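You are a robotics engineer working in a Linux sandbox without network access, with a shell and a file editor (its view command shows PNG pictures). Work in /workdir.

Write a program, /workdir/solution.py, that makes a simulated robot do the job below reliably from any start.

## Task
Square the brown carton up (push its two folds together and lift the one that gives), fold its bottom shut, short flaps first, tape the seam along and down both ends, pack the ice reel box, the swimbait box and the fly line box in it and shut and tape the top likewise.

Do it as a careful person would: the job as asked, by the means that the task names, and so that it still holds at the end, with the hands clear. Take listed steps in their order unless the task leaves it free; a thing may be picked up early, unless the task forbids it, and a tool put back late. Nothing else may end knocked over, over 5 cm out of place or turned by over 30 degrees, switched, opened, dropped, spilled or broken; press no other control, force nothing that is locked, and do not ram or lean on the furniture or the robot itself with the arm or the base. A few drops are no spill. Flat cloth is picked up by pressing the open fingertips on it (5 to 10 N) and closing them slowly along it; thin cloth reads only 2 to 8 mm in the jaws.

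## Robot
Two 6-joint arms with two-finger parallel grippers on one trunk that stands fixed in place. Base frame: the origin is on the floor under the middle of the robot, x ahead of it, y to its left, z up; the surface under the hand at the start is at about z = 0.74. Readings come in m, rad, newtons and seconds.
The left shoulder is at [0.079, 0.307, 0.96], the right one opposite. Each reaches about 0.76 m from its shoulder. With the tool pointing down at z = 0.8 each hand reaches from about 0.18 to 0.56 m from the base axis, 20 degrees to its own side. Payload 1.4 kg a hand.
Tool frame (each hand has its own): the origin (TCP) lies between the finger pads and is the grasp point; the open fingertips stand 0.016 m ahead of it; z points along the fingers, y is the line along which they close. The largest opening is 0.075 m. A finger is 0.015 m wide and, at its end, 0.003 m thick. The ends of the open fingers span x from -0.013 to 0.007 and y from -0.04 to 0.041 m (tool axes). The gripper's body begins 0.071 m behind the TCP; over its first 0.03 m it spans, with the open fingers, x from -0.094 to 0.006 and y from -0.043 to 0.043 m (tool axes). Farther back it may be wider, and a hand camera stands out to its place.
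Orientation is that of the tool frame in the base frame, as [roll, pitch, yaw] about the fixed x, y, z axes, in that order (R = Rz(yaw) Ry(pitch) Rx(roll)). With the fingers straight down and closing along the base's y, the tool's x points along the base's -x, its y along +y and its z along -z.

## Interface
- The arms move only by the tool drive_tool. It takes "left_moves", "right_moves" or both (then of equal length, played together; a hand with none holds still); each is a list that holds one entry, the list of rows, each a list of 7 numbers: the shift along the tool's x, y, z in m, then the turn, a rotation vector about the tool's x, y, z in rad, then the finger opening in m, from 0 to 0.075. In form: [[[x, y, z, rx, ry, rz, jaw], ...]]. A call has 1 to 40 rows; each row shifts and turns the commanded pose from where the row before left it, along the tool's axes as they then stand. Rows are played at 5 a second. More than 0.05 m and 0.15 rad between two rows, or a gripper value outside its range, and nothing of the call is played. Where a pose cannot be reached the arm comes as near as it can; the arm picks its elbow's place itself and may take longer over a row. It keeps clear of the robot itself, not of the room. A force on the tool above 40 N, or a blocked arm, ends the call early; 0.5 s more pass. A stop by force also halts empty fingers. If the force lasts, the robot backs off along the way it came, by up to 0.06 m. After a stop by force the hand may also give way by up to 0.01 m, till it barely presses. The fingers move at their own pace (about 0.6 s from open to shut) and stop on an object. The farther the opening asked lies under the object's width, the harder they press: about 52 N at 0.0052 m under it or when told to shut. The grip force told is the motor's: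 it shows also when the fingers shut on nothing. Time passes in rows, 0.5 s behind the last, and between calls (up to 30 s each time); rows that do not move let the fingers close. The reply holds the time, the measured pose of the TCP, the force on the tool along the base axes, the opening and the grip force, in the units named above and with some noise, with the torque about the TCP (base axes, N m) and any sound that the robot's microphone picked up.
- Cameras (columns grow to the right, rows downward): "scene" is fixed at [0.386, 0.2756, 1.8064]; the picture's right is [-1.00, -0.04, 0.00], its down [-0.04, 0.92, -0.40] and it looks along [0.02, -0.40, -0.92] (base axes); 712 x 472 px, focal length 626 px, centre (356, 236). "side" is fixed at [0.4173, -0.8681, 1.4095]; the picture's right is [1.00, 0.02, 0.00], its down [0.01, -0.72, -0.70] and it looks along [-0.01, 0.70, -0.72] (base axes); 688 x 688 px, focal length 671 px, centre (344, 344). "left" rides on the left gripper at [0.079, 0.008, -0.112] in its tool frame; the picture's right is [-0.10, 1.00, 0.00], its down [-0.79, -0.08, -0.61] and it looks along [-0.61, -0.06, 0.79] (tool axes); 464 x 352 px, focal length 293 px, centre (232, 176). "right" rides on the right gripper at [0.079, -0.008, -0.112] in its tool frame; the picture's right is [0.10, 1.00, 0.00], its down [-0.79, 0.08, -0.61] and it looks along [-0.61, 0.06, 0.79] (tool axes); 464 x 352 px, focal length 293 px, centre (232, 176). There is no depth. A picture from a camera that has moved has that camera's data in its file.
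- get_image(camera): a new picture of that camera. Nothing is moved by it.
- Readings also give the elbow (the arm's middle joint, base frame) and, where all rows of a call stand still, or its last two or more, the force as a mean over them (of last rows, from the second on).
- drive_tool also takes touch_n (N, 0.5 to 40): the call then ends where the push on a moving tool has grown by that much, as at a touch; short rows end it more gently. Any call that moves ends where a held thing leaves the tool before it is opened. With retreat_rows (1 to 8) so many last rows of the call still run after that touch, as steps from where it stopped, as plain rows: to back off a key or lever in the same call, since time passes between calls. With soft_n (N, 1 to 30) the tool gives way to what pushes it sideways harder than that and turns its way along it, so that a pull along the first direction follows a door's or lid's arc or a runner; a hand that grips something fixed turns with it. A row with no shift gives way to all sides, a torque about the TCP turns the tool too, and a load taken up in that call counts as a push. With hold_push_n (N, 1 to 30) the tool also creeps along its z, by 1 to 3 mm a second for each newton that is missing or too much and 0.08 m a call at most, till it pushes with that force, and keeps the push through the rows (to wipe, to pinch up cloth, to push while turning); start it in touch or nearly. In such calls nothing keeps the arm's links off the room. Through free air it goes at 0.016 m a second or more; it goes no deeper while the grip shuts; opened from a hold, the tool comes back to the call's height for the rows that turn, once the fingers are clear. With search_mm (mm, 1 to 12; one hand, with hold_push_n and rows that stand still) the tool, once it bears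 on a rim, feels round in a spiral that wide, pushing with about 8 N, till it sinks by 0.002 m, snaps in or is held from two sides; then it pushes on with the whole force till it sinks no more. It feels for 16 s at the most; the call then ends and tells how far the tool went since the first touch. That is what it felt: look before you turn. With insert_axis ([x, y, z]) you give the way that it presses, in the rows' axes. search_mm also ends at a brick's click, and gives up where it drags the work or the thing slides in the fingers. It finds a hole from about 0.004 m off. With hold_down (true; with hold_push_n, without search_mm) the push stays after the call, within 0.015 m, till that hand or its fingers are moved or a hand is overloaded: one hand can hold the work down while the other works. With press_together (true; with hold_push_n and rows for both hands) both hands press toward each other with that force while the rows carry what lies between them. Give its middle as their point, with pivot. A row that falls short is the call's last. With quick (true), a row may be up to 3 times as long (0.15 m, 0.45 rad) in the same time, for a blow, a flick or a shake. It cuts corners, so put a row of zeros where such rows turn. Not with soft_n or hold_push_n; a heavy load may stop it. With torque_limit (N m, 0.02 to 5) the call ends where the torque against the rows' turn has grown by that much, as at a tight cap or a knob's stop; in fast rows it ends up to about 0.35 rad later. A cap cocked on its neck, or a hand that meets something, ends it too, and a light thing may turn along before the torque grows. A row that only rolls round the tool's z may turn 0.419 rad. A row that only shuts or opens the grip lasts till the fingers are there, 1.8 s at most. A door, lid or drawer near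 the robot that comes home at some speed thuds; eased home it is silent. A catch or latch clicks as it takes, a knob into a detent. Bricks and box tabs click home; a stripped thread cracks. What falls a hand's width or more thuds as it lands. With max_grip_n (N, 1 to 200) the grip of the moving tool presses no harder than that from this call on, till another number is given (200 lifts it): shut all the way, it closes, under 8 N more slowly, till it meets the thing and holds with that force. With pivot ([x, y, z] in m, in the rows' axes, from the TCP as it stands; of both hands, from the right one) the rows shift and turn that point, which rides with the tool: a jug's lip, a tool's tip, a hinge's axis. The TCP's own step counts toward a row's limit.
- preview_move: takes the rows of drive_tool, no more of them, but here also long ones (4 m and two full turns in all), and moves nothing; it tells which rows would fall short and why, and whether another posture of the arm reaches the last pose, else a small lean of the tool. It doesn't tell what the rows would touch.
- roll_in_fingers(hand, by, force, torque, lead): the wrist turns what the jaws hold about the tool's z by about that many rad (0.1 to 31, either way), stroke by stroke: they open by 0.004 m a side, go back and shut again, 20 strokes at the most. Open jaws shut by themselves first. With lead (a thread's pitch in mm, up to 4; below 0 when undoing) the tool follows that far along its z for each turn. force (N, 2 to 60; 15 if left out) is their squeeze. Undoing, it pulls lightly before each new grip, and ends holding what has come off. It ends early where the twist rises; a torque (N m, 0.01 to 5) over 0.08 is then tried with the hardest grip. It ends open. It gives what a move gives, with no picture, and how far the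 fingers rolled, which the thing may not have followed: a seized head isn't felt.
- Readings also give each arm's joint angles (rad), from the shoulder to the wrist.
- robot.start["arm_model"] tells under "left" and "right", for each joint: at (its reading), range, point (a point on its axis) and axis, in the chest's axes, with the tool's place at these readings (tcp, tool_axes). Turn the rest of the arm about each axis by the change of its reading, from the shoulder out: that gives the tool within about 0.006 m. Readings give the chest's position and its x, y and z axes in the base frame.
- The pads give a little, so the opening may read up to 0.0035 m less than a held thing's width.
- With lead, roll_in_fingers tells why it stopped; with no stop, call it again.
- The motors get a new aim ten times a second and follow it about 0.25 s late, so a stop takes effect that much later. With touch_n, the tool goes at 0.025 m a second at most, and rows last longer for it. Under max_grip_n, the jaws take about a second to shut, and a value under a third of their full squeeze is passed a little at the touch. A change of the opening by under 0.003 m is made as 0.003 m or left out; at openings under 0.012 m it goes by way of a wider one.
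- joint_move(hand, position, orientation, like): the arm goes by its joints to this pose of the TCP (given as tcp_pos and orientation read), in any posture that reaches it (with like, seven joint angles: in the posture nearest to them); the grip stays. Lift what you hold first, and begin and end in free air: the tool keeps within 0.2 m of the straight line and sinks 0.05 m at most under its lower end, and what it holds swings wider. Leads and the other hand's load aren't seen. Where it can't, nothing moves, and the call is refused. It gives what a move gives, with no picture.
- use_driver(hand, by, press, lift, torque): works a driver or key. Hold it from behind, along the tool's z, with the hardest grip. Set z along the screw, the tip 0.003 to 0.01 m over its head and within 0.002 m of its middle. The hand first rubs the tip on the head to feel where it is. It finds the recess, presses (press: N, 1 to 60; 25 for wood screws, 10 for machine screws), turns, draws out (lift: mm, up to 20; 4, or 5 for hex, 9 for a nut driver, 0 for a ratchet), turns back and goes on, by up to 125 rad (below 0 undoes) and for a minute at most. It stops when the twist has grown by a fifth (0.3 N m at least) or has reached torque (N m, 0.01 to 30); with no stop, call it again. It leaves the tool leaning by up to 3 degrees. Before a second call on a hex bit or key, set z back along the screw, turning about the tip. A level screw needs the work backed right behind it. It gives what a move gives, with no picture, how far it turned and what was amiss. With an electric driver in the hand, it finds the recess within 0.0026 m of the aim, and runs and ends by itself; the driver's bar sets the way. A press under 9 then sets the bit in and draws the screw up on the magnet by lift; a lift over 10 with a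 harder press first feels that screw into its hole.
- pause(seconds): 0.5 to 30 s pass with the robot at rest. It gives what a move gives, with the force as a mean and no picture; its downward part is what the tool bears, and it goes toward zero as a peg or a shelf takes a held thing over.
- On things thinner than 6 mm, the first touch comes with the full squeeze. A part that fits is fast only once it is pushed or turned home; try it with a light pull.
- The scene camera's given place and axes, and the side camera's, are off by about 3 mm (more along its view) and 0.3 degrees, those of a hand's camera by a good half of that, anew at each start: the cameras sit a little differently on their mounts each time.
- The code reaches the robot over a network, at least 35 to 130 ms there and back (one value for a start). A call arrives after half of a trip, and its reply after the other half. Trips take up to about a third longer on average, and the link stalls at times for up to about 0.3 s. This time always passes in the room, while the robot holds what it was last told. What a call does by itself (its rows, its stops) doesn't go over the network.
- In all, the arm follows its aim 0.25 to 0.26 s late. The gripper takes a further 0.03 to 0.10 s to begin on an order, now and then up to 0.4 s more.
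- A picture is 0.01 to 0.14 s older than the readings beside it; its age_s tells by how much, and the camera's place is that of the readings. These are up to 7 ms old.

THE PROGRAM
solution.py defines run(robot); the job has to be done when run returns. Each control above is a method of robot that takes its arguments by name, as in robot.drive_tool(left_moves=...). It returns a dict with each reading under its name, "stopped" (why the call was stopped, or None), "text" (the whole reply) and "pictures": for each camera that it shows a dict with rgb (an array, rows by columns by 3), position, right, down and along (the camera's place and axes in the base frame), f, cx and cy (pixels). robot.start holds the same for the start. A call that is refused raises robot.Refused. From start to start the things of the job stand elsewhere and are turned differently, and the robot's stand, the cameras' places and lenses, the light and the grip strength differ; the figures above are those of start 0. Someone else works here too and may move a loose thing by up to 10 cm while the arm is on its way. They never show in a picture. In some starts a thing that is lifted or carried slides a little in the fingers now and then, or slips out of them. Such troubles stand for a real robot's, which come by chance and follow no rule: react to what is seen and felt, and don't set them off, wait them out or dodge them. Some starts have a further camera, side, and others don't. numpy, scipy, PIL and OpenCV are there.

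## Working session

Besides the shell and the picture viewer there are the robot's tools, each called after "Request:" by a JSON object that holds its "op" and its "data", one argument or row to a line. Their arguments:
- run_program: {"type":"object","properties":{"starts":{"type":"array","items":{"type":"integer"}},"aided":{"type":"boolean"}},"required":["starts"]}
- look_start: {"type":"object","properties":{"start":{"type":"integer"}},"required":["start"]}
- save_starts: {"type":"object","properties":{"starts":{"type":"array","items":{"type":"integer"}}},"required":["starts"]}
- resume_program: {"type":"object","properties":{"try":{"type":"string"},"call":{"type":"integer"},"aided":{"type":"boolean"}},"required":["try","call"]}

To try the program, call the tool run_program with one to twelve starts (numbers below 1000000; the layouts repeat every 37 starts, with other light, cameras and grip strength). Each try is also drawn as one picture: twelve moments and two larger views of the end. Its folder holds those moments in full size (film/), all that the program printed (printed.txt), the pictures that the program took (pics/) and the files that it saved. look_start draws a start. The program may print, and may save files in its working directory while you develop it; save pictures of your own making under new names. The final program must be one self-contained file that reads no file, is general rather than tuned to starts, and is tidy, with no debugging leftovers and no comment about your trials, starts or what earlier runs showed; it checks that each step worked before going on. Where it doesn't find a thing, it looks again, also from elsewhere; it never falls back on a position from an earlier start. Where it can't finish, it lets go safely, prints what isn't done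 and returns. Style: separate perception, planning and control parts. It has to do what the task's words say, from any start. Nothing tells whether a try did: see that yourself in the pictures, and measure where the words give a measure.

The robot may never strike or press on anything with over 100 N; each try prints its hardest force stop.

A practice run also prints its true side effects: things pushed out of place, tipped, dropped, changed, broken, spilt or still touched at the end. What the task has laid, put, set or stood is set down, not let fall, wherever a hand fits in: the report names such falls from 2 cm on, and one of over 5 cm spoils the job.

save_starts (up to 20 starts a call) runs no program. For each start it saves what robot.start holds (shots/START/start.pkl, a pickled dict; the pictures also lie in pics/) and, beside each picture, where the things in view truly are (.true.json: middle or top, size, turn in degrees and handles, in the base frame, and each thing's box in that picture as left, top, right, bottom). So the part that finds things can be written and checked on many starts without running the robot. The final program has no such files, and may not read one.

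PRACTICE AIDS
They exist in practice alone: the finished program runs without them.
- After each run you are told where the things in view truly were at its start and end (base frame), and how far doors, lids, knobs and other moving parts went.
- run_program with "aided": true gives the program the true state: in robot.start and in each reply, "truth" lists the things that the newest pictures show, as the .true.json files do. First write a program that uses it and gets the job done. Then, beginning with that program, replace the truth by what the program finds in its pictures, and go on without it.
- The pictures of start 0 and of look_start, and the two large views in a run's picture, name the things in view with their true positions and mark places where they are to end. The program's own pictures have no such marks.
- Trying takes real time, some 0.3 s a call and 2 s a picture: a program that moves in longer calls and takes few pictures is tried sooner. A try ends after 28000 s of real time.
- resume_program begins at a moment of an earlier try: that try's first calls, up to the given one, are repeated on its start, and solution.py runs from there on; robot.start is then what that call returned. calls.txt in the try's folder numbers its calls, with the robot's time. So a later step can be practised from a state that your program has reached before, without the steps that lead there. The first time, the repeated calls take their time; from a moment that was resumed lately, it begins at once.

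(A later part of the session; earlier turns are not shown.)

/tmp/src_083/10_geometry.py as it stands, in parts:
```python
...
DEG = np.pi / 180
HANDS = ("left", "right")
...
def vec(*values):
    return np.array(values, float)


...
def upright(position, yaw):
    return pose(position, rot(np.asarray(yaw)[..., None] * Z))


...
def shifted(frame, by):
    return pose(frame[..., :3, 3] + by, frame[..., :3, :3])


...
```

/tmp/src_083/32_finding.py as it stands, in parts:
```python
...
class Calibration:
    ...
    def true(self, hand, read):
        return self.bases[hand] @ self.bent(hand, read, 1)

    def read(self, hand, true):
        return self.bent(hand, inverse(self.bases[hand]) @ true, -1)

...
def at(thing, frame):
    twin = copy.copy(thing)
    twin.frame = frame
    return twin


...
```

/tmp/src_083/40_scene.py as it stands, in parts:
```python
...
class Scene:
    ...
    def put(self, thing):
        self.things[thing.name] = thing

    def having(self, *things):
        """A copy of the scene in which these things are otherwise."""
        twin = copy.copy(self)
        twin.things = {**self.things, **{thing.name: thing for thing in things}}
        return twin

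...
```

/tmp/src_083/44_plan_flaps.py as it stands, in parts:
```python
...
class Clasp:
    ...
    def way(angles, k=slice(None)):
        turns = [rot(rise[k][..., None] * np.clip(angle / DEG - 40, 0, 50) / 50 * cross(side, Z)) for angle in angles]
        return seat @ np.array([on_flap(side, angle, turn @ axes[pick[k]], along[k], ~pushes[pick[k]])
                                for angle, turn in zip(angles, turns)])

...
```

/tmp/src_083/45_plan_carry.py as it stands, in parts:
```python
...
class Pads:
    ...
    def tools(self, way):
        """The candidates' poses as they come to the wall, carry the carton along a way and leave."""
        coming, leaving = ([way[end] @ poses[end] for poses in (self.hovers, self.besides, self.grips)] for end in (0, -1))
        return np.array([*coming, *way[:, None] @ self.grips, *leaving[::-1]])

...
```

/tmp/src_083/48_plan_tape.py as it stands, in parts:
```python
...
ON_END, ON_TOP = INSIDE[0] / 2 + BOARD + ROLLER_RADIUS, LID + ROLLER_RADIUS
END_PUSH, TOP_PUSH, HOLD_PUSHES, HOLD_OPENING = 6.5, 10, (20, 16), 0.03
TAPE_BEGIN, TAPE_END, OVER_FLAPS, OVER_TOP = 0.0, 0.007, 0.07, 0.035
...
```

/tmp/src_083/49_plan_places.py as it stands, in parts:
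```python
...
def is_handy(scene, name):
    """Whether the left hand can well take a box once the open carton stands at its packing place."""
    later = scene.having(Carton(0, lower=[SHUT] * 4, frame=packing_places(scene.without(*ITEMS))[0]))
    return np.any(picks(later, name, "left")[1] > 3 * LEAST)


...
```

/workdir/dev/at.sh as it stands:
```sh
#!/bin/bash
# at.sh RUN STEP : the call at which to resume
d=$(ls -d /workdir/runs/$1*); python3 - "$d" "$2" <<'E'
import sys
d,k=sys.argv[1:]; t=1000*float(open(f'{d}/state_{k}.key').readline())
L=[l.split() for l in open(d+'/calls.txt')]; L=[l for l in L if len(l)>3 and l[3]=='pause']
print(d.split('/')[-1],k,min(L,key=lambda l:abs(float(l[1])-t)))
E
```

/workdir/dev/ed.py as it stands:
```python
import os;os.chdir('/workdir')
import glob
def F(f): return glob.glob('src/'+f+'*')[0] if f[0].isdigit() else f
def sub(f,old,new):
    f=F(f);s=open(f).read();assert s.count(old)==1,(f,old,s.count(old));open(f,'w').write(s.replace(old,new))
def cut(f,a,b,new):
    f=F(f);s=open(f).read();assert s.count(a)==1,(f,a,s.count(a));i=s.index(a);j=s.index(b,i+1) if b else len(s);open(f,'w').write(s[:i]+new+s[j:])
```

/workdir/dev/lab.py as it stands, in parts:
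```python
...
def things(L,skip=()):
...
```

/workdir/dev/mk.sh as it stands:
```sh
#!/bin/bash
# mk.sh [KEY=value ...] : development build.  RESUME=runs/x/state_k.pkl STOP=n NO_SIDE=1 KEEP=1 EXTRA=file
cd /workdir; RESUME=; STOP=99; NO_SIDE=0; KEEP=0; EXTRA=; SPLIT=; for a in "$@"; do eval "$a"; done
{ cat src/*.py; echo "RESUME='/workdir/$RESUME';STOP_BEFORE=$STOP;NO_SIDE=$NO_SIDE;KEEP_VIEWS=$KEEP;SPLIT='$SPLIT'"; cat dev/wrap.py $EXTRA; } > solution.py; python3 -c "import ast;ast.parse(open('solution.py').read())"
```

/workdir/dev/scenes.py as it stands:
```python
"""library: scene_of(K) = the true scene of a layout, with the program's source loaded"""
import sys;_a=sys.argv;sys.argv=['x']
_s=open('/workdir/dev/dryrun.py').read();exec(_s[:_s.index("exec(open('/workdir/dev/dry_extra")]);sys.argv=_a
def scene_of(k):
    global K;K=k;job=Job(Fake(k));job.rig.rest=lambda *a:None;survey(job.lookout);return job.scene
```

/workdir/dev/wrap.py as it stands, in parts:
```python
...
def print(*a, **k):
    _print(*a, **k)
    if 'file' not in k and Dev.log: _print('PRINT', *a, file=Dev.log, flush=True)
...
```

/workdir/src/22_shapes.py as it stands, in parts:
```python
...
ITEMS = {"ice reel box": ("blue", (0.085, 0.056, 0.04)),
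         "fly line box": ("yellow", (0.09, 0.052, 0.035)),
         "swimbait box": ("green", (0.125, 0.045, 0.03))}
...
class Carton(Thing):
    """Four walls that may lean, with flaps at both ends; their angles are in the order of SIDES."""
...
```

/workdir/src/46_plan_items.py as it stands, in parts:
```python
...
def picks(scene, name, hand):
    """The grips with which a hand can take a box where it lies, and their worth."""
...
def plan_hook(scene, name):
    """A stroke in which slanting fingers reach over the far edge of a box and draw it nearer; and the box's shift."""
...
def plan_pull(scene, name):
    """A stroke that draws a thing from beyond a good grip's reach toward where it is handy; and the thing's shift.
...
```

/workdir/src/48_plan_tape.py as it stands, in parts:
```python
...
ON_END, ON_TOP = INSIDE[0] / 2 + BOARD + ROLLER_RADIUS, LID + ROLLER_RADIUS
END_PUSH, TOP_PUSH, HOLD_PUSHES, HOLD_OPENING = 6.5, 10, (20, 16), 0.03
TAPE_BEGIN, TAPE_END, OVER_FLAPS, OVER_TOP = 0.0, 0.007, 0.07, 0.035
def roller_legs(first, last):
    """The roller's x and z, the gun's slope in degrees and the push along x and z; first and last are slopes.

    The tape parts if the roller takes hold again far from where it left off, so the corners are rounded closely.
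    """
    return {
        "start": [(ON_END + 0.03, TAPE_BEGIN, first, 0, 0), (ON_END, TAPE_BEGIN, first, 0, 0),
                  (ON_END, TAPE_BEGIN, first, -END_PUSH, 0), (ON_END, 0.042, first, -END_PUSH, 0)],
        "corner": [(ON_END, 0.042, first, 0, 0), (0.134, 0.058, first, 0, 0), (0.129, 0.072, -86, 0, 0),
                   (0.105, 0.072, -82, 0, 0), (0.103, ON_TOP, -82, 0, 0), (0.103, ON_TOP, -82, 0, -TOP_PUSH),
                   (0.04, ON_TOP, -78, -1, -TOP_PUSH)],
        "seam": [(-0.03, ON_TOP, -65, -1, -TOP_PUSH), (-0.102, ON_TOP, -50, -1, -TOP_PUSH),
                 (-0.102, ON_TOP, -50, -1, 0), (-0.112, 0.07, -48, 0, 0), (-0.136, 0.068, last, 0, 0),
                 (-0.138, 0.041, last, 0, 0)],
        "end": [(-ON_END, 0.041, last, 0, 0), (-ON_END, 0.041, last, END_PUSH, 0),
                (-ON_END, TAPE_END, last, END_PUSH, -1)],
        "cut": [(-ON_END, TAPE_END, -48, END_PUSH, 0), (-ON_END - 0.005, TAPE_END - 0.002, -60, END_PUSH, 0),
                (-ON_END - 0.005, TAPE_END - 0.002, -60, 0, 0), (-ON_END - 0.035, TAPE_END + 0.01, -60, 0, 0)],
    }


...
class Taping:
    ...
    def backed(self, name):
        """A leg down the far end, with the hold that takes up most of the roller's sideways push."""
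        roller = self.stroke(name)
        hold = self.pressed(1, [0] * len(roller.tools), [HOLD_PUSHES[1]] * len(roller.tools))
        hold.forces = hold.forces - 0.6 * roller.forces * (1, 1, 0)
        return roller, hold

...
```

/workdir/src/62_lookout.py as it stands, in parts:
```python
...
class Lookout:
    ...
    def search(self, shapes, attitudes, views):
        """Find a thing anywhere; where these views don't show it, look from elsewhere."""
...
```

```bash
cd /workdir; for d in runs/081_start* runs/083_start*; do echo $d; grep -h "TAPE\|LOAD tape" $d/log.txt | cut -c1-200; done 2>/dev/null | head -90
```

```text
runs/081_start10
[292 514s] LOAD tape gun [-0.044 -0.018 -0.006] [ 0.164  0.002 -0.986] err[ 1.2 -3.3  3.8] handle[ 3.6 -4.4  2.9] 
[343 616s] TAPE [0.7  0.69 0.68 0.69 0.68 0.72 0.74 0.73 0.67 0.69 0.14 0.13  nan 0.79 0.79 0.78]
[647 1130s] LOAD tape gun [-0.047 -0.018 -0.01 ] [ 0.316 -0.    -0.949] err[ 0.7 -1.7  4.1] handle[ 4.  -3.5  3.8] 
[698 1230s] TAPE [0.65 0.7  0.7  0.72 0.66 0.77 0.74 0.7  0.72 0.73  nan  nan  nan 0.62 0.57 0.55]
runs/081_start20
runs/081_start31
[280 477s] LOAD tape gun [-0.047 -0.017 -0.005] [ 0.005  0.001 -1.   ] err[ 3.1 -0.7  0.5] handle[ 6.1 -2.4  0.3] 
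[330 577s] TAPE [0.65 0.64 0.64 0.62 0.62 0.69 0.66 0.66 0.66 0.69 0.1  0.1  0.1  0.82 0.84 0.8 ]
[701 1157s] LOAD tape gun [-0.043 -0.018 -0.005] [ 0.169  0.001 -0.986] err[ 4.1 -0.4  2.1] handle[ 6.5 -1.1  0.8] 
runs/081_start7
runs/081_start8
[322 540s] LOAD tape gun [-0.045 -0.017 -0.01 ] [ 0.346  0.    -0.938] err[ 1.5 -2.1  4.4] handle[ 3.8 -2.9  5.9] 
[369 640s] TAPE [0.46 0.44 0.42 0.4  0.37 0.38 0.41 0.45 0.42 0.36 0.31 0.32 0.33 0.85 0.84 0.82]
[655 1094s] LOAD tape gun [-0.045 -0.017 -0.008] [ 0.325 -0.    -0.946] err[ 2.1 -2.6  2.2] handle[ 4.4 -2.3  1.5] 
[702 1188s] TAPE [0.56 0.57 0.61 0.59 0.62 0.64 0.66 0.69 0.78 0.77  nan  nan  nan 0.84 0.83 0.82]
runs/081_start9
[384 632s] LOAD tape gun [-0.044 -0.018 -0.007] [ 0.174  0.001 -0.985] err[ 0.6 -0.8  3.7] handle[ 3.9 -1.5  3.6] 
[434 728s] TAPE [0.29 0.26 0.34 0.4  0.45 0.45 0.38 0.24 0.11 0.1   nan  nan  nan 0.7  0.65 0.65]
[732 1200s] LOAD tape gun [-0.044 -0.018 -0.009] [ 0.353  0.    -0.936] err[ 1.3 -0.6  2.3] handle[ 3.8 -0.2  3.8] 
[828 1370s] LOAD tape gun [-0.046 -0.017 -0.008] [ 0.368  0.    -0.93 ] err[ 1.5 -1.1  7.9] handle[ 4.3 -2.5  4.4] 
[923 1536s] LOAD tape gun [-0.045 -0.017 -0.007] [ 0.372  0.    -0.928] err[1.1 0.1 5.4] handle[ 3.7 -1.3  4.1] 
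[971 1628s] TAPE [0.25 0.3  0.32 0.44 0.62 0.7  0.73 0.72 0.66 0.48  nan  nan  nan 0.78 0.79 0.79]
runs/083_start11
[256 468s] LOAD tape gun [-0.048 -0.018 -0.009] [ 0.375  0.001 -0.927] err[ 3.5 -2.   4. ] handle[ 6.  -3.4  2.9] 
[305 574s] TAPE [0.29 0.33 0.35 0.37 0.43 0.51 0.56 0.58 0.56 0.55 0.34 0.3  0.29 0.81 0.82 0.81]
[658 1167s] LOAD tape gun [-0.045 -0.018 -0.007] [ 0.337 -0.    -0.942] err[ 3.3 -1.   4.4] handle[ 5.9 -2.1  3.4] 
[706 1266s] TAPE [0.72 0.28 0.32 0.33 0.35 0.32 0.29 0.29 0.35 0.44 0.41 0.42 0.42 0.78 0.74 0.72]
runs/083_start12
[297 514s] LOAD tape gun [-0.047 -0.018 -0.007] [ 0.348 -0.    -0.937] err[ 1.9 -2.8  2.5] handle[ 4.4 -2.3  3.6] 
[347 614s] TAPE [0.28 0.3  0.3  0.31 0.28 0.33 0.45 0.51 0.5  0.45 0.18 0.16 0.16 0.77 0.8  0.84]
[704 1167s] LOAD tape gun [-0.044 -0.018 -0.006] [ 0.349 -0.    -0.937] err[ 1.3 -3.2  3.1] handle[ 4.5 -3.2  3.6] 
[752 1266s] TAPE [0.31 0.32 0.33 0.33 0.31 0.32 0.35 0.34 0.34 0.34 0.61 0.6  0.56 0.75 0.75 0.78]
runs/083_start14
[271 482s] LOAD tape gun [-0.046 -0.017 -0.009] [ 0.332 -0.    -0.943] err[2.3 1.2 2.9] handle[ 4.7 -0.1  2.4] 
[321 582s] TAPE [0.73 0.73 0.74 0.75 0.75 0.76 0.75 0.75 0.75 0.74 0.27 0.24 0.23 0.86 0.84 0.83]
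[597 1051s] LOAD tape gun [-0.049 -0.017 -0.006] [ 0.317 -0.    -0.949] err[1.9 0.8 4.6] handle[ 4.3 -0.7  3.4] 
[646 1148s] TAPE [0.7  0.72 0.73 0.72 0.72 0.72 0.72 0.73 0.74 0.74 0.46 0.46 0.42 0.81 0.82 0.76]
runs/083_start15
[298 504s] LOAD tape gun [-0.046 -0.017 -0.005] [ 0.164  0.001 -0.986] err[ 0.2 -5.5  2.2] handle[ 2.4 -5.6  1.1] 
[347 604s] TAPE [0.67 0.64 0.66 0.64 0.63 0.62 0.58 0.59 0.61 0.54 0.25 0.24 0.22 0.7  0.7  0.67]
[619 1064s] LOAD tape gun [-0.046 -0.017 -0.004] [ 0.326 -0.    -0.945] err[ 0.9 -3.7  3.2] handle[ 3.4 -4.1  2.5] 
[668 1161s] TAPE [0.69 0.68 0.68 0.66 0.62 0.63 0.66 0.61 0.62 0.64 0.41 0.38 0.4  0.75 0.73 0.71]
runs/083_start16
runs/083_start17
[280 500s] LOAD tape gun [-0.046 -0.018 -0.007] [ 0.333 -0.    -0.943] err[ 2.8 -2.9  1. ] handle[ 5.5 -3.7  1. ] 
[333 604s] TAPE [0.53 0.56 0.6  0.61 0.61 0.62 0.63 0.63 0.63 0.66 0.21 0.15 0.13 0.65 0.64 0.65]
[608 1057s] LOAD tape gun [-0.046 -0.018 -0.008] [ 0.33  -0.001 -0.944] err[ 3.2 -2.4  4.2] handle[ 5.6 -2.8  3.4] 
[659 1156s] TAPE [0.76 0.76 0.55 0.58 0.61 0.61 0.64 0.65 0.66 0.66 0.39 0.37 0.37 0.68 0.67 0.64]
runs/083_start28
[265 488s] LOAD tape gun [-0.045 -0.017 -0.011] [ 0.329  0.    -0.944] err[ 1.5 -1.8  5.8] handle[ 3.9 -1.   5. ] 
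[317 590s] TAPE [0.71 0.73 0.71 0.76 0.69 0.74 0.74 0.77 0.75 0.73 0.15 0.12 0.11 0.73 0.18 0.02]
[384 689s] TAPE [0.72 0.73 0.73 0.72 0.75 0.71 0.73 0.73 0.76 0.77 0.18 0.17 0.16 0.7  0.25 0.02]
[399 717s] LOAD tape gun [-0.049 -0.017 -0.009] [ 0.168  0.    -0.986] err[ 2.2 -1.7  5.6] handle[ 4.7 -1.2  5.2] 
[450 817s] TAPE [0.73 0.73 0.73 0.75 0.69 0.74 0.77 0.75 0.73 0.74 0.1  0.1  0.1  0.74 0.17 0.01]
[474 857s] LOAD tape gun [-0.046 -0.017 -0.009] [ 0.336 -0.    -0.942] err[ 2.2 -2.1  6.8] handle[ 4.8 -1.   7.2] 
[525 958s] TAPE [0.71 0.72 0.72 0.71 0.73 0.72 0.72 0.71 0.72 0.72 0.17 0.18 0.17 0.71 0.73 0.74]
[810 1436s] LOAD tape gun [-0.048 -0.017 -0.009] [ 0.32  -0.001 -0.947] err[ 1.8 -2.3  5.4] handle[ 4.  -2.5  4.7] 
[860 1535s] TAPE [0.75 0.75 0.73 0.73 0.74 0.77 0.71 0.74 0.74 0.68 0.41 0.42 0.4  0.77 0.76 0.75]
runs/083_start34
[305 547s] LOAD tape gun [-0.046 -0.018 -0.005] [ 0.327  0.    -0.945] err[ 4.6  0.4 -0.9] handle[ 7.2  0.4 -1.1] 
[356 650s] TAPE [0.54 0.54 0.54 0.53 0.56 0.55 0.56 0.56 0.57 0.58 0.27 0.25 0.27 0.86 0.84 0.82]
```

```bash
cd /workdir; python3 - <<'E'
import re,glob
for f in sorted(glob.glob('runs/08[13]_start*/log.txt')):
    L=open(f).read().split('\n');heard=''
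    for i,l in enumerate(L):
        if 'heard' in l: heard=l.split('heard:')[1]
        if 'roll_on' in l and '| l[' in l:
            m=re.search(r'roller(\[.*?\]) true(\[.*?\])',l);F=re.findall(r'F(\[.*?\])',l);e=re.search(r'e(\[.*?\]) (\S+)',l)
            prev=[x for x in L[:i] if 'roll_on' in x][-1];pm=re.search(r'roller(\[.*?\]) true(\[.*?\])',prev)
            nxt=[x for x in L[i+1:i+4] if 'roller' in x];nm=re.search(r'true(\[.*?\])',nxt[0]).group(1) if nxt else ''
            t=next((x for x in L[i:] if 'TAPE' in x),'')
            print(f[5:16],heard.count('rip'),'from',pm.group(2),'->',m.group(1),m.group(2),F[0],'cut',nm,t.split()[-3:] ,re.search(r'@\S+ y\S+',l).group(0),re.search(r'@\S+ y\S+',prev).group(0))
E
```

```text
081_start10 2 from [-145.    5.   40.] -> [-119.   -9.    3.] [-126.    1.    4.] [-5.  3. -3.] cut [-166.    5.   19.] ['0.79', '0.79', '0.78]'] @0.482,-0.134,0.866 y134 @0.482,-0.133,0.866 y134
081_start10 2 from [-142.    7.   37.] -> [-119.   -9.    1.] [-125.    3.    2.] [-4.  3. -3.] cut [-161.    7.   16.] ['0.62', '0.57', '0.55]'] @0.377,-0.251,0.792 y142 @0.377,-0.251,0.792 y142
081_start31 2 from [-148.    1.   41.] -> [-115.   -7.    4.] [-125.    0.    5.] [-3.  4. -2.] cut [-167.    1.   17.] ['0.84', '0.8', ']'] @0.436,-0.143,0.866 y132 @0.437,-0.142,0.866 y131
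081_start31 2 from [-148.    3.   41.] -> [-115.   -9.    5.] [-126.   -2.    6.] [-4.  4. -2.] cut [-168.    2.   19.] [] @0.322,-0.236,0.792 y125 @0.322,-0.236,0.792 y125
081_start8/ 2 from [-141.    6.   41.] -> [-115.   -9.    8.] [-121.    0.    8.] [-4.  3. -3.] cut [-164.    6.   20.] ['0.85', '0.84', '0.82]'] @0.469,-0.131,0.866 y145 @0.472,-0.127,0.866 y142
081_start8/ 2 from [-142.    4.   43.] -> [-121.   -7.    5.] [-126.    0.    7.] [-4.  3. -2.] cut [-164.    4.   21.] ['0.84', '0.83', '0.82]'] @0.384,-0.251,0.792 y143 @0.384,-0.251,0.792 y143
081_start9/ 2 from [-143.    5.   41.] -> [-118.   -9.    5.] [-123.    0.    7.] [-4.  3. -4.] cut [-165.    4.   20.] ['0.7', '0.65', '0.65]'] @0.467,-0.140,0.866 y140 @0.469,-0.137,0.866 y138
081_start9/ 3 from [-139.    8.   34.] -> [-119.   -3.   -3.] [-127.    5.   -3.] [-4.  3. -2.] cut [-164.    7.   13.] ['0.78', '0.79', '0.79]'] @0.382,-0.254,0.792 y143 @0.382,-0.254,0.792 y143
081_start9/ 2 from [-142.   10.   43.] -> [-119.   -9.    3.] [-127.    6.    3.] [-4.  2. -3.] cut [-163.    9.   12.] ['0.78', '0.79', '0.79]'] @0.377,-0.256,0.792 y142 @0.377,-0.256,0.792 y142
081_start9/ 2 from [-144.    8.   40.] -> [-119.   -5.    3.] [-128.    4.    3.] [-4.  3. -3.] cut [-164.    8.   18.] ['0.78', '0.79', '0.79]'] @0.373,-0.252,0.792 y139 @0.373,-0.252,0.792 y139
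083_start11 2 from [-143.    7.   44.] -> [-115.  -11.    8.] [-123.    2.    9.] [-3.  3. -3.] cut [-166.    6.   22.] ['0.81', '0.82', '0.81]'] @0.470,-0.144,0.866 y138 @0.474,-0.140,0.866 y135
083_start11 2 from [-142.    5.   44.] -> [-118.   -8.    6.] [-126.    3.    7.] [-5.  4. -3.] cut [-166.    6.   21.] ['0.78', '0.74', '0.72]'] @0.376,-0.249,0.792 y142 @0.376,-0.249,0.792 y142
083_start12 2 from [-141.    5.   40.] -> [-118.  -11.    5.] [-119.   -0.    6.] [-3.  2. -2.] cut [-161.    4.   19.] ['0.77', '0.8', '0.84]'] @0.474,-0.129,0.866 y149 @0.475,-0.126,0.868 y147
083_start12 2 from [-140.    6.   41.] -> [-121.   -8.    5.] [-124.    2.    5.] [-4.  4. -4.] cut [-166.    5.   19.] ['0.75', '0.75', '0.78]'] @0.379,-0.240,0.792 y136 @0.379,-0.240,0.792 y136
083_start14 2 from [-145.    7.   40.] -> [-115.  -11.    3.] [-123.    1.    6.] [-2.  3. -2.] cut [-166.    7.   19.] ['0.86', '0.84', '0.83]'] @0.457,-0.143,0.866 y144 @0.461,-0.138,0.866 y140
083_start14 2 from [-144.    4.   39.] -> [-121.  -13.    2.] [-128.   -2.    3.] [-4.  3. -3.] cut [-168.    3.   17.] ['0.81', '0.82', '0.76]'] @0.371,-0.244,0.792 y140 @0.371,-0.244,0.792 y140
083_start15 2 from [-136.    5.   40.] -> [-118.   -8.    4.] [-117.    1.    5.] [-2.  5. -4.] cut [-160.    5.   19.] ['0.7', '0.7', '0.67]'] @0.475,-0.151,0.866 y139 @0.480,-0.145,0.866 y135
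083_start15 2 from [-136.    2.   43.] -> [-125.   -3.    3.] [-126.    0.    4.] [-5.  3. -2.] cut [-159.    2.   20.] ['0.75', '0.73', '0.71]'] @0.375,-0.247,0.792 y142 @0.375,-0.247,0.792 y142
083_start17 2 from [-143.    3.   39.] -> [-116.  -11.    6.] [-122.   -1.    6.] [-2.  3. -4.] cut [-166.    3.   18.] ['0.65', '0.64', '0.65]'] @0.476,-0.143,0.866 y141 @0.479,-0.139,0.866 y138
083_start17 2 from [-141.    5.   39.] -> [-120.   -8.    3.] [-126.    1.    4.] [-4.  2. -4.] cut [-162.    5.   18.] ['0.68', '0.67', '0.64]'] @0.372,-0.248,0.792 y141 @0.372,-0.248,0.792 y141
083_start28 1 from [-141.    9.   42.] -> [-117.  -12.    4.] [-120.    4.    9.] [-4.  1. -5.] cut [-165.    9.   18.] ['0.73', '0.18', '0.02]'] @0.478,-0.121,0.866 y147 @0.482,-0.113,0.866 y143
083_start28 1 from [-138.   12.   42.] -> [-116.  -11.    3.] [-119.    5.    6.] [-2.  3. -3.] cut [-158.    9.   20.] ['0.74', '0.17', '0.01]'] @0.478,-0.135,0.866 y148 @0.483,-0.128,0.866 y143
083_start28 2 from [-144.    9.   43.] -> [-119.  -16.    6.] [-121.    1.   10.] [-4.  4. -2.] cut [-165.    6.   21.] ['0.71', '0.73', '0.74]'] @0.478,-0.139,0.866 y142 @0.481,-0.135,0.866 y140
083_start28 2 from [-141.   12.   42.] -> [-122.   -9.    3.] [-127.    8.    7.] [-6.  3. -4.] cut [-164.   11.   21.] ['0.77', '0.76', '0.75]'] @0.371,-0.243,0.792 y139 @0.371,-0.243,0.792 y139
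083_start34 2 from [-145.    2.   41.] -> [-115.  -12.    6.] [-122.   -4.    9.] [-4.  2. -3.] cut [-166.    1.   20.] ['0.86', '0.84', '0.82]'] @0.466,-0.135,0.866 y143 @0.467,-0.133,0.866 y141
```

```bash
cd /workdir; cat > /tmp/e.py <<'E'
exec(open('dev/ed.py').read())
sub('48','END_PUSH, TOP_PUSH, HOLD_PUSHES, HOLD_OPENING = 6.5, 10, (20, 16), 0.03','START_PUSH, TOP_PUSH, END_PUSH, HOLD_PUSHES, HOLD_OPENING = 6.5, 10, 8, (20, 18), 0.03')
sub('48','(ON_END, TAPE_BEGIN, first, -END_PUSH, 0), (ON_END, 0.042, first, -END_PUSH, 0)]','(ON_END, TAPE_BEGIN, first, -START_PUSH, 0), (ON_END, 0.042, first, -START_PUSH, 0)]')
sub('48','hold.forces - 0.6 * roller','hold.forces - 0.65 * roller')
E
python3 /tmp/e.py; bash dev/mk.sh STOP=8; bash dev/at.sh 083_start28 7; bash dev/at.sh 083_start34 8; cat > /tmp/c.py <<'E'
exec(open('/workdir/dev/scenes.py').read())
import time
np.set_printoptions(precision=3,suppress=True)
rng=np.random.default_rng(0)
for k in range(37):
    sc=scene_of(k);sc.put(Carton(0,frame=upright(vec(.42,-.19,.866),-40*DEG)))
    for name in ITEMS:
        if is_handy(sc,name): continue
        box=sc.things[name];msg=f'{k} {name} {box.frame[:2,3]} {np.degrees(np.arctan2(box.frame[1,0],box.frame[0,0])):.0f}'
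        s=sc
        for n in range(4):
            if any(len(picks(s,name,h)[0]) for h in HANDS): msg+=' pick';break
            t=time.time()
            try: st,way=plan_hook(s,name);kind='hook'
            except Mishap as e:
                try: st,way=plan_pull(s,name);kind='PRESS'
                except Mishap: msg+=' NONE';break
            msg+=f' {kind} {st.hand[0]} {way[:2]} tilt{np.degrees(np.arccos(-st.tools[0][2,2])):.0f} x{st.tools[0][2,0]:.2f} {time.time()-t:.1f}s'
            s=s.having(at(box,shifted(s.things[name].frame,way)))
        if 'hook' in msg or 'PRESS' in msg or 'NONE' in msg: print(msg,flush=True)
E
timeout 560 python3 /tmp/c.py 2>&1 | tail -60
```

```text
083_start28 7 ['237', '447.1', 's', 'pause']
083_start34 8 ['357', '651.8', 's', 'pause']
12 fly line box [ 0.664 -0.047] 0 hook l [-0.    0.11] tilt60 x-0.75 0.2s pick
22 swimbait box [0.596 0.135] -114 hook l [-0.064  0.028] tilt20 x0.12 0.4s pick
28 swimbait box [0.582 0.224] -98 PRESS l [-0.043  0.025] tilt20 x0.00 0.9s pick
34 fly line box [0.695 0.133] 84 hook l [-0.04   0.004] tilt50 x-0.26 0.2s hook l [0.007 0.07 ] tilt40 x-0.63 0.2s PRESS l [-0.057  0.057] tilt40 x-0.22 0.5s PRESS l [-0.085  0.085] tilt20 x-0.12 0.8s
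35 fly line box [0.573 0.009] 54 hook l [-0.032  0.024] tilt30 x-0.00 0.4s hook l [0.024 0.032] tilt20 x-0.34 0.3s PRESS l [0.04  0.069] tilt20 x-0.12 0.7s PRESS l [-0.025 -0.043] tilt30 x0.00 0.7s
```

```bash
cd /workdir; cat > /tmp/c.py <<'E'
exec(open('/workdir/dev/scenes.py').read())
np.set_printoptions(precision=3,suppress=True)
for k in (28,34,35):
    sc=scene_of(k)
    for n,t in sc.things.items(): print(k,n,t.frame[:2,3],round(np.degrees(np.arctan2(t.frame[1,0],t.frame[0,0]))))
E
python3 /tmp/c.py; cat src/49_plan_places.py
```

```text
28 leaflet [ 0.659 -0.061] 5
28 brown carton [ 0.312 -0.089] -86
28 ice reel box [0.363 0.247] -10
28 fly line box [0.471 0.29 ] 97
28 swimbait box [0.582 0.224] -98
28 tape gun [ 0.414 -0.396] 10
34 leaflet [ 0.665 -0.214] 13
34 brown carton [ 0.475 -0.254] -80
34 ice reel box [0.438 0.042] -73
34 fly line box [0.695 0.133] 84
34 swimbait box [0.539 0.193] 119
34 tape gun [ 0.519 -0.544] 10
35 leaflet [ 0.713 -0.23 ] -2
35 brown carton [ 0.508 -0.293] -106
35 ice reel box [ 0.439 -0.015] -160
35 fly line box [0.573 0.009] 54
35 swimbait box [0.505 0.137] -147
35 tape gun [ 0.464 -0.596] 10
# ----------------------------------------------------------------------------------------------
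# Planning: the places on the table at which both arms can do each part of the work
# ----------------------------------------------------------------------------------------------

SQUARING_PLACE = upright(vec(0.41, -0.06, TABLE), -105 * DEG)
LYING_PLACE = upright(vec(0.4, -0.1, TABLE), -118 * DEG)
TAPING_PLACE = upright(vec(0.425, -0.19, TABLE), -45 * DEG)
ROLLING_PLACES = upright(vec((0.35, -0.04, TABLE), (0.335, -0.03, TABLE), (0.43, 0.02, TABLE)), vec(-80, -82, -90) * DEG)
PACKING_PLACE = upright(vec(0.335, 0.075, TABLE), -44 * DEG)
WORK_AREA = Block(pose((0.36, -0.18, TABLE)), (0.44, 0.66, 0.2))


def around(place, shift, turn):
    """Places near one, the nearest first."""
    steps = np.linspace(-1, 1, 9)
    x, y, yaw = grid(shift * steps, shift * steps, turn * steps[::2])
    order = np.argsort(np.hypot(x, y) + 0.15 * np.abs(yaw), kind="stable")
    return shifted(place @ upright(vec(0, 0, 0), yaw), np.column_stack([x, y, 0 * x]))[order]


def free_places(scene, carton, places, attitude=np.eye(3), room=0.025, overhang=0.015):
    """The carton's poses at those places where it has the table under it and keeps clear of other things."""
    frames = carton.resting(places @ pose(axes=attitude))
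    rim = apply(frames, at(carton, pose()).hull().rim(0, 0.03))
    free = clearance(with_radii(rim, np.zeros(rim.shape[1])), scene.blocks(CARTON) + TRUNK) > room
    support = scene.inland(rim).min(axis=1) + overhang
    return some(frames[free & (support > min(0, support[free].max(initial=-0.03) - 0.01))], "for the carton")


def either_way(frames):
    """Each pose and its half turn about the vertical."""
    return np.array([frame @ upright(vec(0, 0, 0), turn) for frame in frames for turn in (0, np.pi)])


def taping_places(scene):
    """The nearer to the robot the carton has to stand, the more it is turned for the right arm's sake."""
    places = around(TAPING_PLACE, 0.06, 10 * DEG)
    nearer = np.maximum(TAPING_PLACE[0, 3] - places[:, 0, 3], 0)
    return free_places(scene.without(*ITEMS), Carton(0), places @ upright(vec(0, 0, 0), -4 * nearer))


def packing_places(scene):
    return free_places(scene, Carton(0, lower=[SHUT] * 4), around(PACKING_PLACE, 0.08, 20 * DEG), room=0.012,
                       overhang=0.045)


def needed_room(scene, squaring_place):
    """The blocks of air that the carton and the hands will take up."""
    blocks = [WORK_AREA, Block(packing_places(scene.without(*ITEMS))[0], (0.26, 0.19, 0.3))]
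    if scene.carton.is_flat():
        sweep = between(scene.carton.place() @ FLAT_MIDDLE, squaring_place @ FLAT_MIDDLE, np.linspace(0, 1, 6))
        blocks += [Block(frame, np.add(FLAT_SIZE, 0.04)) for frame in sweep]
    return blocks


def intrusion(box, blocks):
    return -min(block.distance(apply(box.frame, box.solids[0].rim(0, 0.02))).min() for block in blocks)


def is_handy(scene, name):
    """Whether the left hand can well take a box once the open carton stands at its packing place."""
    later = scene.having(Carton(0, lower=[SHUT] * 4, frame=packing_places(scene.without(*ITEMS))[0]))
    return np.any(picks(later, name, "left")[1] > 3 * LEAST)


def best_place(scene, places, planner):
    """Of the carton's present pose and some places spread widely, the one that suits a piece of work best."""
    frames = [scene.carton.frame, *scene.carton.resting(places[::len(places) // 20 + 1])]
    worths = vec(*[planned_worth(planner, scene.having(at(scene.carton, frame))) for frame in frames])
    return frames[np.argmax(np.minimum(worths, 0.16) - 0.3 * gap(np.array(frames), frames[0])[0])]


def plan_stand_up(scene):
    """The pinch that stands a lying carton on its far end, at the taping place if it can."""
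    places = taping_places(scene)
    goals = either_way(np.concatenate([places[:1], places[3:20:8], places[40::40]]))
    return plan_pinch(scene, [scene.carton.resting(goal) for goal in goals], swinging_ways)


def lying_places(scene):
    """Poses for a lying carton at which the right hand can well take it by a flap, the best first."""
    grips, hovers, fits = pinches(scene.carton)
    frames = free_places(scene, scene.carton, around(LYING_PLACE, 0.06, 8 * DEG), rot(SHUT * X), 0.008, overhang=0.06)
    frames = frames[::len(frames) // 60 + 1]
    worths = [pinch_worths(scene, "right", frame @ grips, frame @ hovers, fits).max() for frame in frames]
    return frames[np.argsort(0.5 * gap(frames, scene.carton.frame)[0] - np.minimum(worths, 0.28))]


def rolling_places(scene, rolled=0):
    """Poses for a carton that is rolled toward the robot, a quarter turn at a time, till its open end is up."""
    carton = scene.carton
    quarter = int(carton.frame[2, 2] > -0.7) + rolled
    return free_places(scene, carton, around(ROLLING_PLACES[quarter], 0.04, 10 * DEG),
                       rot((2 + quarter) * SHUT * X), room=0.012)


def plan_roll(scene):
    return plan_squeeze(scene, rolling_places(scene, 1)[:80:4])


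def squaring_worths(scene, places):
    """How good these places are for squaring the carton: in reach, on the table and clear of the other things."""
    room, support = flat_room(scene, places)
    return np.min([Squaring(places, FLAT).worth(scene.blocks(CARTON)), 20 * room, 10 * support + 0.1], axis=0)


def stand_up_worth(scene, place):
    return planned_worth(plan_stand_up, scene.having(Carton(0, frame=lying(place, SHUT))))


def plan_squaring_place(scene):
    """Where to square the carton, so that it is also handy for standing it up; and the worth of that place."""
    places = around(SQUARING_PLACE, 0.06, 8 * DEG)
    score = squaring_worths(scene, places)
    distance, angle = gap(places, SQUARING_PLACE)
    plans = []
    for index in np.argsort(distance + 0.15 * angle - np.minimum(score, 0.22))[:12]:
        plans.append((places[index], min(score[index], stand_up_worth(scene, places[index]) + 0.02)))
        if plans[-1][1] > 0.2:
            break
    return max(plans, key=lambda plan: plan[1])
```

Request:
{"op": "resume_program", "data": {
  "try": "083_start28",
  "call": 237,
  "aided": true
}}

```text
start 28: the program ran to its end; ended at 597 s after 80 calls; force stops 0; side effects: none; picture: runs/085_start28/film.png
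truly, at the start (base frame, m): brown carton middle [0.307, -0.014, 0.742], turned -86.0 degrees; ice reel box middle [0.363, 0.247, 0.76], turned -10.0 degrees; brown carton inside top [0.263, -0.017, 0.818], turned -86.0 degrees; swimbait box middle [0.582, 0.224, 0.755], turned -98.0 degrees; fly line box middle [0.471, 0.29, 0.757], turned 97.0 degrees; brown carton left wall middle [0.305, 0.021, 0.748], turned to 2.0 degrees (shut 90.0, open 0.0); brown carton left bottom flap middle [0.22, 0.015, 0.748], turned to 0.0 degrees (shut 90.0, open 0.0); brown carton front bottom flap middle [0.218, -0.02, 0.742], turned to 0.0 degrees (shut 90.0, open 0.0); brown carton left top flap middle [0.389, 0.027, 0.748], turned to 0.0 degrees (shut 90.0, open 0.0); brown carton back wall middle [0.317, -0.164, 0.751], turned to 178.0 degrees (shut 90.0, open 0.0); brown carton front top flap middle [0.396, -0.008, 0.742], turned to 0.0 degrees (shut 90.0, open 0.0); brown carton back bottom flap middle [0.229, -0.17, 0.751], turned to 0.0 degrees (shut 90.0, open 0.0); brown carton back top flap middle [0.406, -0.158, 0.751], turned to 0.0 degrees (shut 90.0, open 0.0); red tape gun middle [0.414, -0.396, 0.769], turned 10.0 degrees
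truly, at the end (base frame, m): brown carton middle [0.477, -0.123, 0.866], turned 149.0 degrees; ice reel box middle [0.363, 0.247, 0.76], turned -10.0 degrees; brown carton inside top [0.437, -0.189, 0.911], turned 149.0 degrees; swimbait box middle [0.582, 0.224, 0.755], turned -98.0 degrees; fly line box middle [0.471, 0.29, 0.757], turned 97.0 degrees; brown carton right wall middle [0.339, -0.129, 0.866], turned to 87.4 degrees (shut 90.0, open 0.0); brown carton right top flap middle [0.339, -0.129, 0.782], turned to -0.0 degrees (shut 90.0, open 0.0); brown carton right bottom flap middle [0.37, -0.15, 0.913], turned to 90.1 degrees (shut 90.0, open 0.0); brown carton left bottom flap middle [0.498, -0.224, 0.913], turned to 90.1 degrees (shut 90.0, open 0.0); brown carton front bottom flap middle [0.457, -0.156, 0.917], turned to 90.3 degrees (shut 90.0, open 0.0); brown carton front top flap middle [0.476, -0.124, 0.778], turned to 2.1 degrees (shut 90.0, open 0.0); brown carton left wall middle [0.53, -0.245, 0.866], turned to 87.4 degrees (shut 90.0, open 0.0); brown carton back bottom flap middle [0.411, -0.218, 0.917], turned to 90.3 degrees (shut 90.0, open 0.0); brown carton back wall middle [0.392, -0.251, 0.866], turned to 92.6 degrees (shut 90.0, open 0.0); brown carton left top flap middle [0.53, -0.245, 0.782], turned to 0.0 degrees (shut 90.0, open 0.0); brown carton back top flap middle [0.392, -0.251, 0.778], turned to 0.1 degrees (shut 90.0, open 0.0)
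truly, parts that move: brown carton left wall turns from 90 (shut) to 0 (open) degrees: 2 at the start, 2 to 135 on the way, 87.4 at the end; brown carton left bottom flap turns from 90 (shut) to 0 (open) degrees: 0 at the start, -5.1 to 148.1 on the way, 90.1 at the end; brown carton front bottom flap turns from 90 (shut) to 0 (open) degrees: 0 at the start, 0 to 90.3 on the way, 90.3 at the end; brown carton left top flap turns from 90 (shut) to 0 (open) degrees: 0 at the start, 0 to 0.1 on the way, 0 at the end; brown carton back wall turns from 90 (shut) to 0 (open) degrees: 178 at the start, 45 to 178 on the way, 92.6 at the end; brown carton front top flap turns from 90 (shut) to 0 (open) degrees: 0 at the start, 0 to 3.9 on the way, 2.1 at the end; brown carton back bottom flap turns from 90 (shut) to 0 (open) degrees: 0 at the start, 0 to 90.3 on the way, 90.3 at the end; brown carton back top flap turns from 90 (shut) to 0 (open) degrees: 0 at the start, 0 to 2.5 on the way, 0.1 at the end
state 083_start28/state_7.pkl 0.0
end call 317 t=597 real=271 w87 b 90 90 90 90 t 0 -0 2 0 @0.477,-0.123,0.866 y149 t90
```

```bash
cd /workdir; grep "LOAD\|TAPE\|PRINT\|roll_on\|end_strip:[0-9]* |\|heard" runs/085_start28/log.txt | cut -c1-400 | tail -12
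```

```text
[283 520s]    ! ['heard: rip, rip, rip']
[283 520s] roll_on:2959 | r[ 0.463 -0.184  1.114] e[12.  2. 20.] 7.6d F[ 2. -2.  6.] g22 H18:lbf-1 H18:fbf-5 H19:bbf-5 held[-7. -5.  5.] roller[36. -0. 59.] true[43.  7. 64.] w87 b 90 90 90 90 t 0? -0 2 0 @0.482,-0.114,0.866 y143 t90
[289 536s]    ! ['heard: rip, rip, rip, rip']
[290 539s] roll_on:2959 | r[ 0.221 -0.     1.04 ] e[ -5.   1. -11.] 2.0d F[ 0. -0. -3.] g22 held[-7. -1.  9.] roller[-141.   -0.   38.] true[-141.   10.   43.] w87 b 90 90 90 90 t 0? -0 2 0 @0.482,-0.114,0.866 y143 t90
[295 547s] end_strip:2989 | l[ 0.508 -0.155  0.913] e[ 29. -30.  57.] 16.0d F[ 0. -1. 18.] g30 f4:lbf-4 f0:fbf-6 w87 b 90 90 90 90 t 0 -0? 2 0 @0.482,-0.114,0.866 y143 t90
[296 551s]    ! ['heard: rip, rip']
[296 551s] roll_on:2959 | r[ 0.234 -0.019  1.002] e[-11.  16.  -8.] 8.9d F[-6.  3. -2.] g22 H17:bbf+3 H21:rw-15 H16:rbf-3 held[-10.  -0.   8.] | l[ 0.498 -0.156  0.912] e[ 35. -34.  62.] 19.2d F[ 1. -0. 19.] g30 f4:lbf-5 f0:fbf-5 roller[-116.  -15.    5.] true[-120.    2.   10.] w87 b 90 90 90 90 t 0 -0? 2 0 @0.477,-0.121,0.866 y147 t90
[297 557s]    ! ['heard: snap']
[297 557s] end_strip:2991 | r[ 0.257 -0.03   1.062] e[ -7.  -3. -15.] 2.9d F[-0. -0. -5.] g22 held[-5.  1.  9.] | l[ 0.504 -0.156  0.913] e[ 26. -31.  57.] 16.3d F[-0. -0. 17.] g30 f4:lbf-3 f0:fbf-5 roller[-164.   -0.   17.] true[-165.    8.   18.] w87 b 90 90 90 90 t 0 -0? 2 0 @0.477,-0.123,0.866 y149 t90
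[298 560s] end_strip:2992 | l[ 0.509 -0.16   0.963] e[ 1. -2. -4.] 0.2d F[ 0. -0. -0.] g30 w87 b 90 90 90 90 t 0 -0? 2 0 @0.477,-0.123,0.866 y149 t90
[316 595s] TAPE [0.71 0.73 0.72 0.74 0.77 0.73 0.73 0.77 0.77 0.76 0.13 0.12 0.11 0.76 0.75 0.76]
PRINT end call 317 t=597 real=271 w87 b 90 90 90 90 t 0 -0 2 0 @0.477,-0.123,0.866 y149 t90
```

```bash
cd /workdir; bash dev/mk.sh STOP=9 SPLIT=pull
```

```text
(no output)
```

Request:
{"op": "resume_program", "data": {
  "try": "083_start34",
  "call": 357,
  "aided": true
}}

```text
start 34: the program ran to its end; ended at 767 s after 73 calls; force stops 0; side effects: order carton is still touched; order carton right top is still touched; order carton front top is still touched; picture: runs/086_start34/film.png
truly, at the start (base frame, m): brown carton middle [0.462, -0.18, 0.742], turned -80.0 degrees; ice reel box middle [0.438, 0.042, 0.76], turned -73.0 degrees; brown carton inside top [0.418, -0.188, 0.818], turned -80.0 degrees; swimbait box middle [0.539, 0.193, 0.755], turned 119.0 degrees; fly line box middle [0.695, 0.133, 0.757], turned 84.0 degrees; brown carton left bottom flap middle [0.372, -0.161, 0.748], turned to 0.0 degrees (shut 90.0, open 0.0); brown carton front bottom flap middle [0.375, -0.196, 0.742], turned to 0.0 degrees (shut 90.0, open 0.0); brown carton left wall middle [0.456, -0.145, 0.748], turned to 2.0 degrees (shut 90.0, open 0.0); brown carton back bottom flap middle [0.402, -0.343, 0.751], turned to 0.0 degrees (shut 90.0, open 0.0); brown carton right bottom flap middle [0.412, -0.377, 0.744], turned to -0.0 degrees (shut 90.0, open 0.0); brown carton back wall middle [0.489, -0.327, 0.751], turned to 178.0 degrees (shut 90.0, open 0.0); brown carton left top flap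 middle [0.539, -0.13, 0.748], turned to 0.0 degrees (shut 90.0, open 0.0); brown carton front top flap middle [0.549, -0.164, 0.742], turned to 0.0 degrees (shut 90.0, open 0.0); brown carton right wall middle [0.495, -0.362, 0.744], turned to 2.0 degrees (shut 90.0, open 0.0); brown carton back top flap middle [0.576, -0.311, 0.751], turned to 0.0 degrees (shut 90.0, open 0.0); brown carton right top flap middle [0.579, -0.347, 0.744], turned to -0.0 degrees (shut 90.0, open 0.0)
truly, at the end (base frame, m): brown carton middle [0.334, 0.112, 0.792], turned 63.0 degrees; ice reel box middle [0.47, 0.349, 0.76], turned -43.0 degrees; swimbait box middle [0.446, 0.251, 0.755], turned 152.0 degrees; fly line box middle [0.581, 0.141, 0.757], turned 90.0 degrees; brown carton front top flap middle [0.334, 0.112, 0.881], turned to -1.0 degrees (shut 90.0, open 0.0); brown carton right top flap middle [0.455, 0.181, 0.877], turned to -1.3 degrees (shut 90.0, open 0.0); brown carton right wall middle [0.455, 0.18, 0.792], turned to 87.4 degrees (shut 90.0, open 0.0); brown carton front bottom flap middle [0.369, 0.095, 0.742], turned to 90.2 degrees (shut 90.0, open 0.0); brown carton left wall middle [0.354, -0.02, 0.792], turned to 87.4 degrees (shut 90.0, open 0.0); brown carton left top flap middle [0.354, -0.019, 0.877], turned to 1.3 degrees (shut 90.0, open 0.0); brown carton back bottom flap middle [0.44, 0.065, 0.742], turned to 90.2 degrees (shut 90.0, open 0.0); brown carton back top flap middle [0.474, 0.049, 0.881], turned to 1.2 degrees (shut 90.0, open 0.0); brown carton back wall middle [0.474, 0.048, 0.792], turned to 92.6 degrees (shut 90.0, open 0.0); brown carton left bottom flap middle [0.37, 0.015, 0.746], turned to 89.9 degrees (shut 90.0, open 0.0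); carton leaflet middle [0.753, -0.197, 0.873], turned -77.0 degrees; red tape gun middle [0.518, -0.549, 0.769], turned 35.0 degrees
truly, parts that move: brown carton left bottom flap turns from 90 (shut) to 0 (open) degrees: 0 at the start, -5.5 to 144 on the way, 89.9 at the end; brown carton front bottom flap turns from 90 (shut) to 0 (open) degrees: 0 at the start, 0 to 90.3 on the way, 90.2 at the end; brown carton left wall turns from 90 (shut) to 0 (open) degrees: 2 at the start, 2 to 135 on the way, 87.4 at the end; brown carton back bottom flap turns from 90 (shut) to 0 (open) degrees: 0 at the start, 0 to 90.3 on the way, 90.2 at the end; brown carton right bottom flap turns from 90 (shut) to 0 (open) degrees: -0 at the start, -0.7 to 145.9 on the way, 90 at the end; brown carton back wall turns from 90 (shut) to 0 (open) degrees: 178 at the start, 45 to 178 on the way, 92.6 at the end; brown carton left top flap turns from 90 (shut) to 0 (open) degrees: 0 at the start, 0 to 1.4 on the way, 1.3 at the end; brown carton front top flap turns from 90 (shut) to 0 (open) degrees: 0 at the start, -3.7 to 4.3 on the way, -1 at the end
state 083_start34/state_8.pkl 0.0
end call 430 t=767 real=151 w87 b 90 90? 90 90 t 1 -1 -1 1 @0.334,0.112,0.792 y63 t90
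```

```bash
cd /workdir; cut -c1-230 runs/086_start34/log.txt | grep -v "   fit\|travel" | head -70
```

```text
PRINT state 083_start34/state_8.pkl 0.0
[358 653s] pause (0.5,) w87 b 90 90 90 90 t -0 -0 2 -0 @0.466,-0.135,0.866 y143 t90
[358 653s] ===== 8 turning the carton over real=1
[360 653s] LOC tape gun (0.521,-0.548,0.769,36) ['sc', 'si'] err[ 2.9  1.2 -0. ] +1.1d tilt0 (stale)
[360 653s] LOC ice reel box (0.469,0.352,0.760,137) ['sc', 'si'] err[-1.   3.1  0. ] +0.4d tilt0 
[360 653s] LOC fly line box (0.695,0.137,0.757,85) ['sc', 'si'] err[-0.1  3.6  0.5] +1.1d tilt0 
[360 653s] LOC swimbait box (0.443,0.252,0.755,149) ['sc', 'si'] err[-0.9  2.5  0. ] -0.4d tilt0 
[365 660s] LOC fly line box (0.691,0.135,0.757,85) ['sc', 'si', 'le'] err[-3.5  2.4  0.5] +0.9d tilt0 
[366 662s] pull:2695 | l[0.745 0.137 0.773] e[-1.  1.  1.] 0.5d F[-2.  1.  1.] g0 f7:fly+2 w87? b 90 90 90 90 t -0 -0? 2 -0 @0.466,-0.135,0.866 y143 t90
[367 666s]    MOVED fly line box [0.695, 0.133, 0.757] 84.0 -> [0.581, 0.141, 0.757] 90.0 0
[367 666s] pull:2695 | l[0.621 0.149 0.809] e[-1.  2. -2.] 0.4d F[-0.  0. -1.] g0 w87? b 90 90 90 90 t -0 -0? 2 -0 @0.466,-0.135,0.866 y143 t90
[373 671s]    find fly line box 24 71 0.34 3
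[373 671s]    find fly line box 24 71 0.34 3
[373 671s]    find fly line box 24 71 0.34 3
[377 681s]    find fly line box 13 48 0.27 3
[379 686s]    find fly line box 13 48 0.27 4
[381 689s]    find fly line box 15 53 0.28 5
[383 692s]    find fly line box 33 80 0.41 6
[383 692s] FOUND fly line box (0.579,0.144,0.757,91) err[-2.3  2.9  0.5] +0.9d tilt0 
[383 692s] LOC fly line box (0.579,0.144,0.757,91) ['le', 'sc', 'si'] err[-2.3  2.9  0.5] +0.9d tilt0 
[390 701s] LOC brown carton (0.416,-0.193,0.867,-37) ['sc', 'si', 'le', 'ri'] err[-1.4  0.8  1. ] -0.2d lean2.7 up[-0.  0. -0.  0.]  w87 b 90 90 90 90 t -0 -0 2? -0 @0.466,-0.135,0.866 y143 t90
[391 709s] slide:2731 | l[0.344 0.051 0.965] e[-1.  0.  1.] 0.6d F[ 2. -1. -0.] g0 | r[ 0.382 -0.143  0.961] e[ 2. -1. -2.] 0.3d F[ 1.  0. -0.] g0 w87 b 90 90 90 90 t -0 -0 2? -1 @0.461,-0.031,0.866 y102 t90
[395 709s] LOC brown carton (0.384,-0.042,0.867,-77) ['sc', 'si', 'le', 'ri'] err[-1.2  2.   1. ] +0.5d lean2.6 up[ 0. -0. -0.  0.]  w87 b 90 90 90 90 t -0 -0 2? -1 @0.461,-0.031,0.866 y102 t90
[401 718s] LOC brown carton (0.385,-0.043,0.867,-78) ['sc', 'si', 'le', 'ri'] err[-0.6  1.4  1. ] +0.2d lean2.4 up[-0. -1. -1.  0.]  w87 b 90 90 90 90 t -0 -0 2 -1 @0.461,-0.031,0.866 y102 t90
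[403 730s] squeeze_carry:2831 | l[0.289 0.095 0.928] e[1. 0. 2.] 1.1d F[ 0. -1.  0.] g75 | r[ 0.328 -0.175  0.902] e[ 1.  1. -1.] 0.6d F[ 0.  0. -0.] g75 w87 b 90 90 90 90 t -0 -0 1 1 @0.384,-0.022,0.895 y103 t180
[411 734s] LOC brown carton (0.381,-0.018,0.818,-77) ['le', 'ri', 'sc', 'si'] err[-2.2  1.   0.1] +0.4d lean2.3 up[-0. -0.  0.  1.]  w87 b 90 90 90 90 t -0 -0 1 1 @0.384,-0.022,0.895 y103 t180
[417 741s] LOC brown carton (0.381,-0.018,0.818,-77) ['sc', 'si', 'le', 'ri'] err[-2.3  0.4  0.1] +0.3d lean2.5 up[-0. -0.  0.  1.]  w87 b 90 90 90 90 t -0 -0 1 1 @0.384,-0.022,0.895 y103 t180
[419 752s] squeeze_carry:2831 | l[0.329 0.123 0.939] e[ 18. -10.  35.] 10.8d F[-3.  0. 14.] g74 f1:rw+3 f1:rtf-1 | r[ 0.349 -0.138  0.887] e[ 2.  0. -1.] 0.3d F[0. 0. 0.] g75 w87 b 90 90 90 90 t 1 1 -1 1 @0.322,0.026,0.898 y95 t12
[421 752s]    find brown carton 6 97 0.06 2
[421 752s]    find brown carton 16 126 0.13 2
[429 761s]    find brown carton 173 296 0.58 4
[429 761s]    find brown carton 173 296 0.58 4
[429 761s]    find brown carton 144 330 0.44 4
[429 761s] LOC brown carton (0.406,0.078,0.792,-119) ['le', 'ri', 'sc', 'si'] err[3.2 0.5 0.3] -2.2d lean2.2 up[ 1. -0.  1.  2.]  w87 b 90 90? 90 90 t 1 -1 -1 1 @0.334,0.112,0.792 y63 t90
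[430 767s] pause (0.5,) w87 b 90 90? 90 90 t 1 -1 -1 1 @0.334,0.112,0.792 y63 t90
PRINT end call 430 t=767 real=151 w87 b 90 90? 90 90 t 1 -1 -1 1 @0.334,0.112,0.792 y63 t90
```

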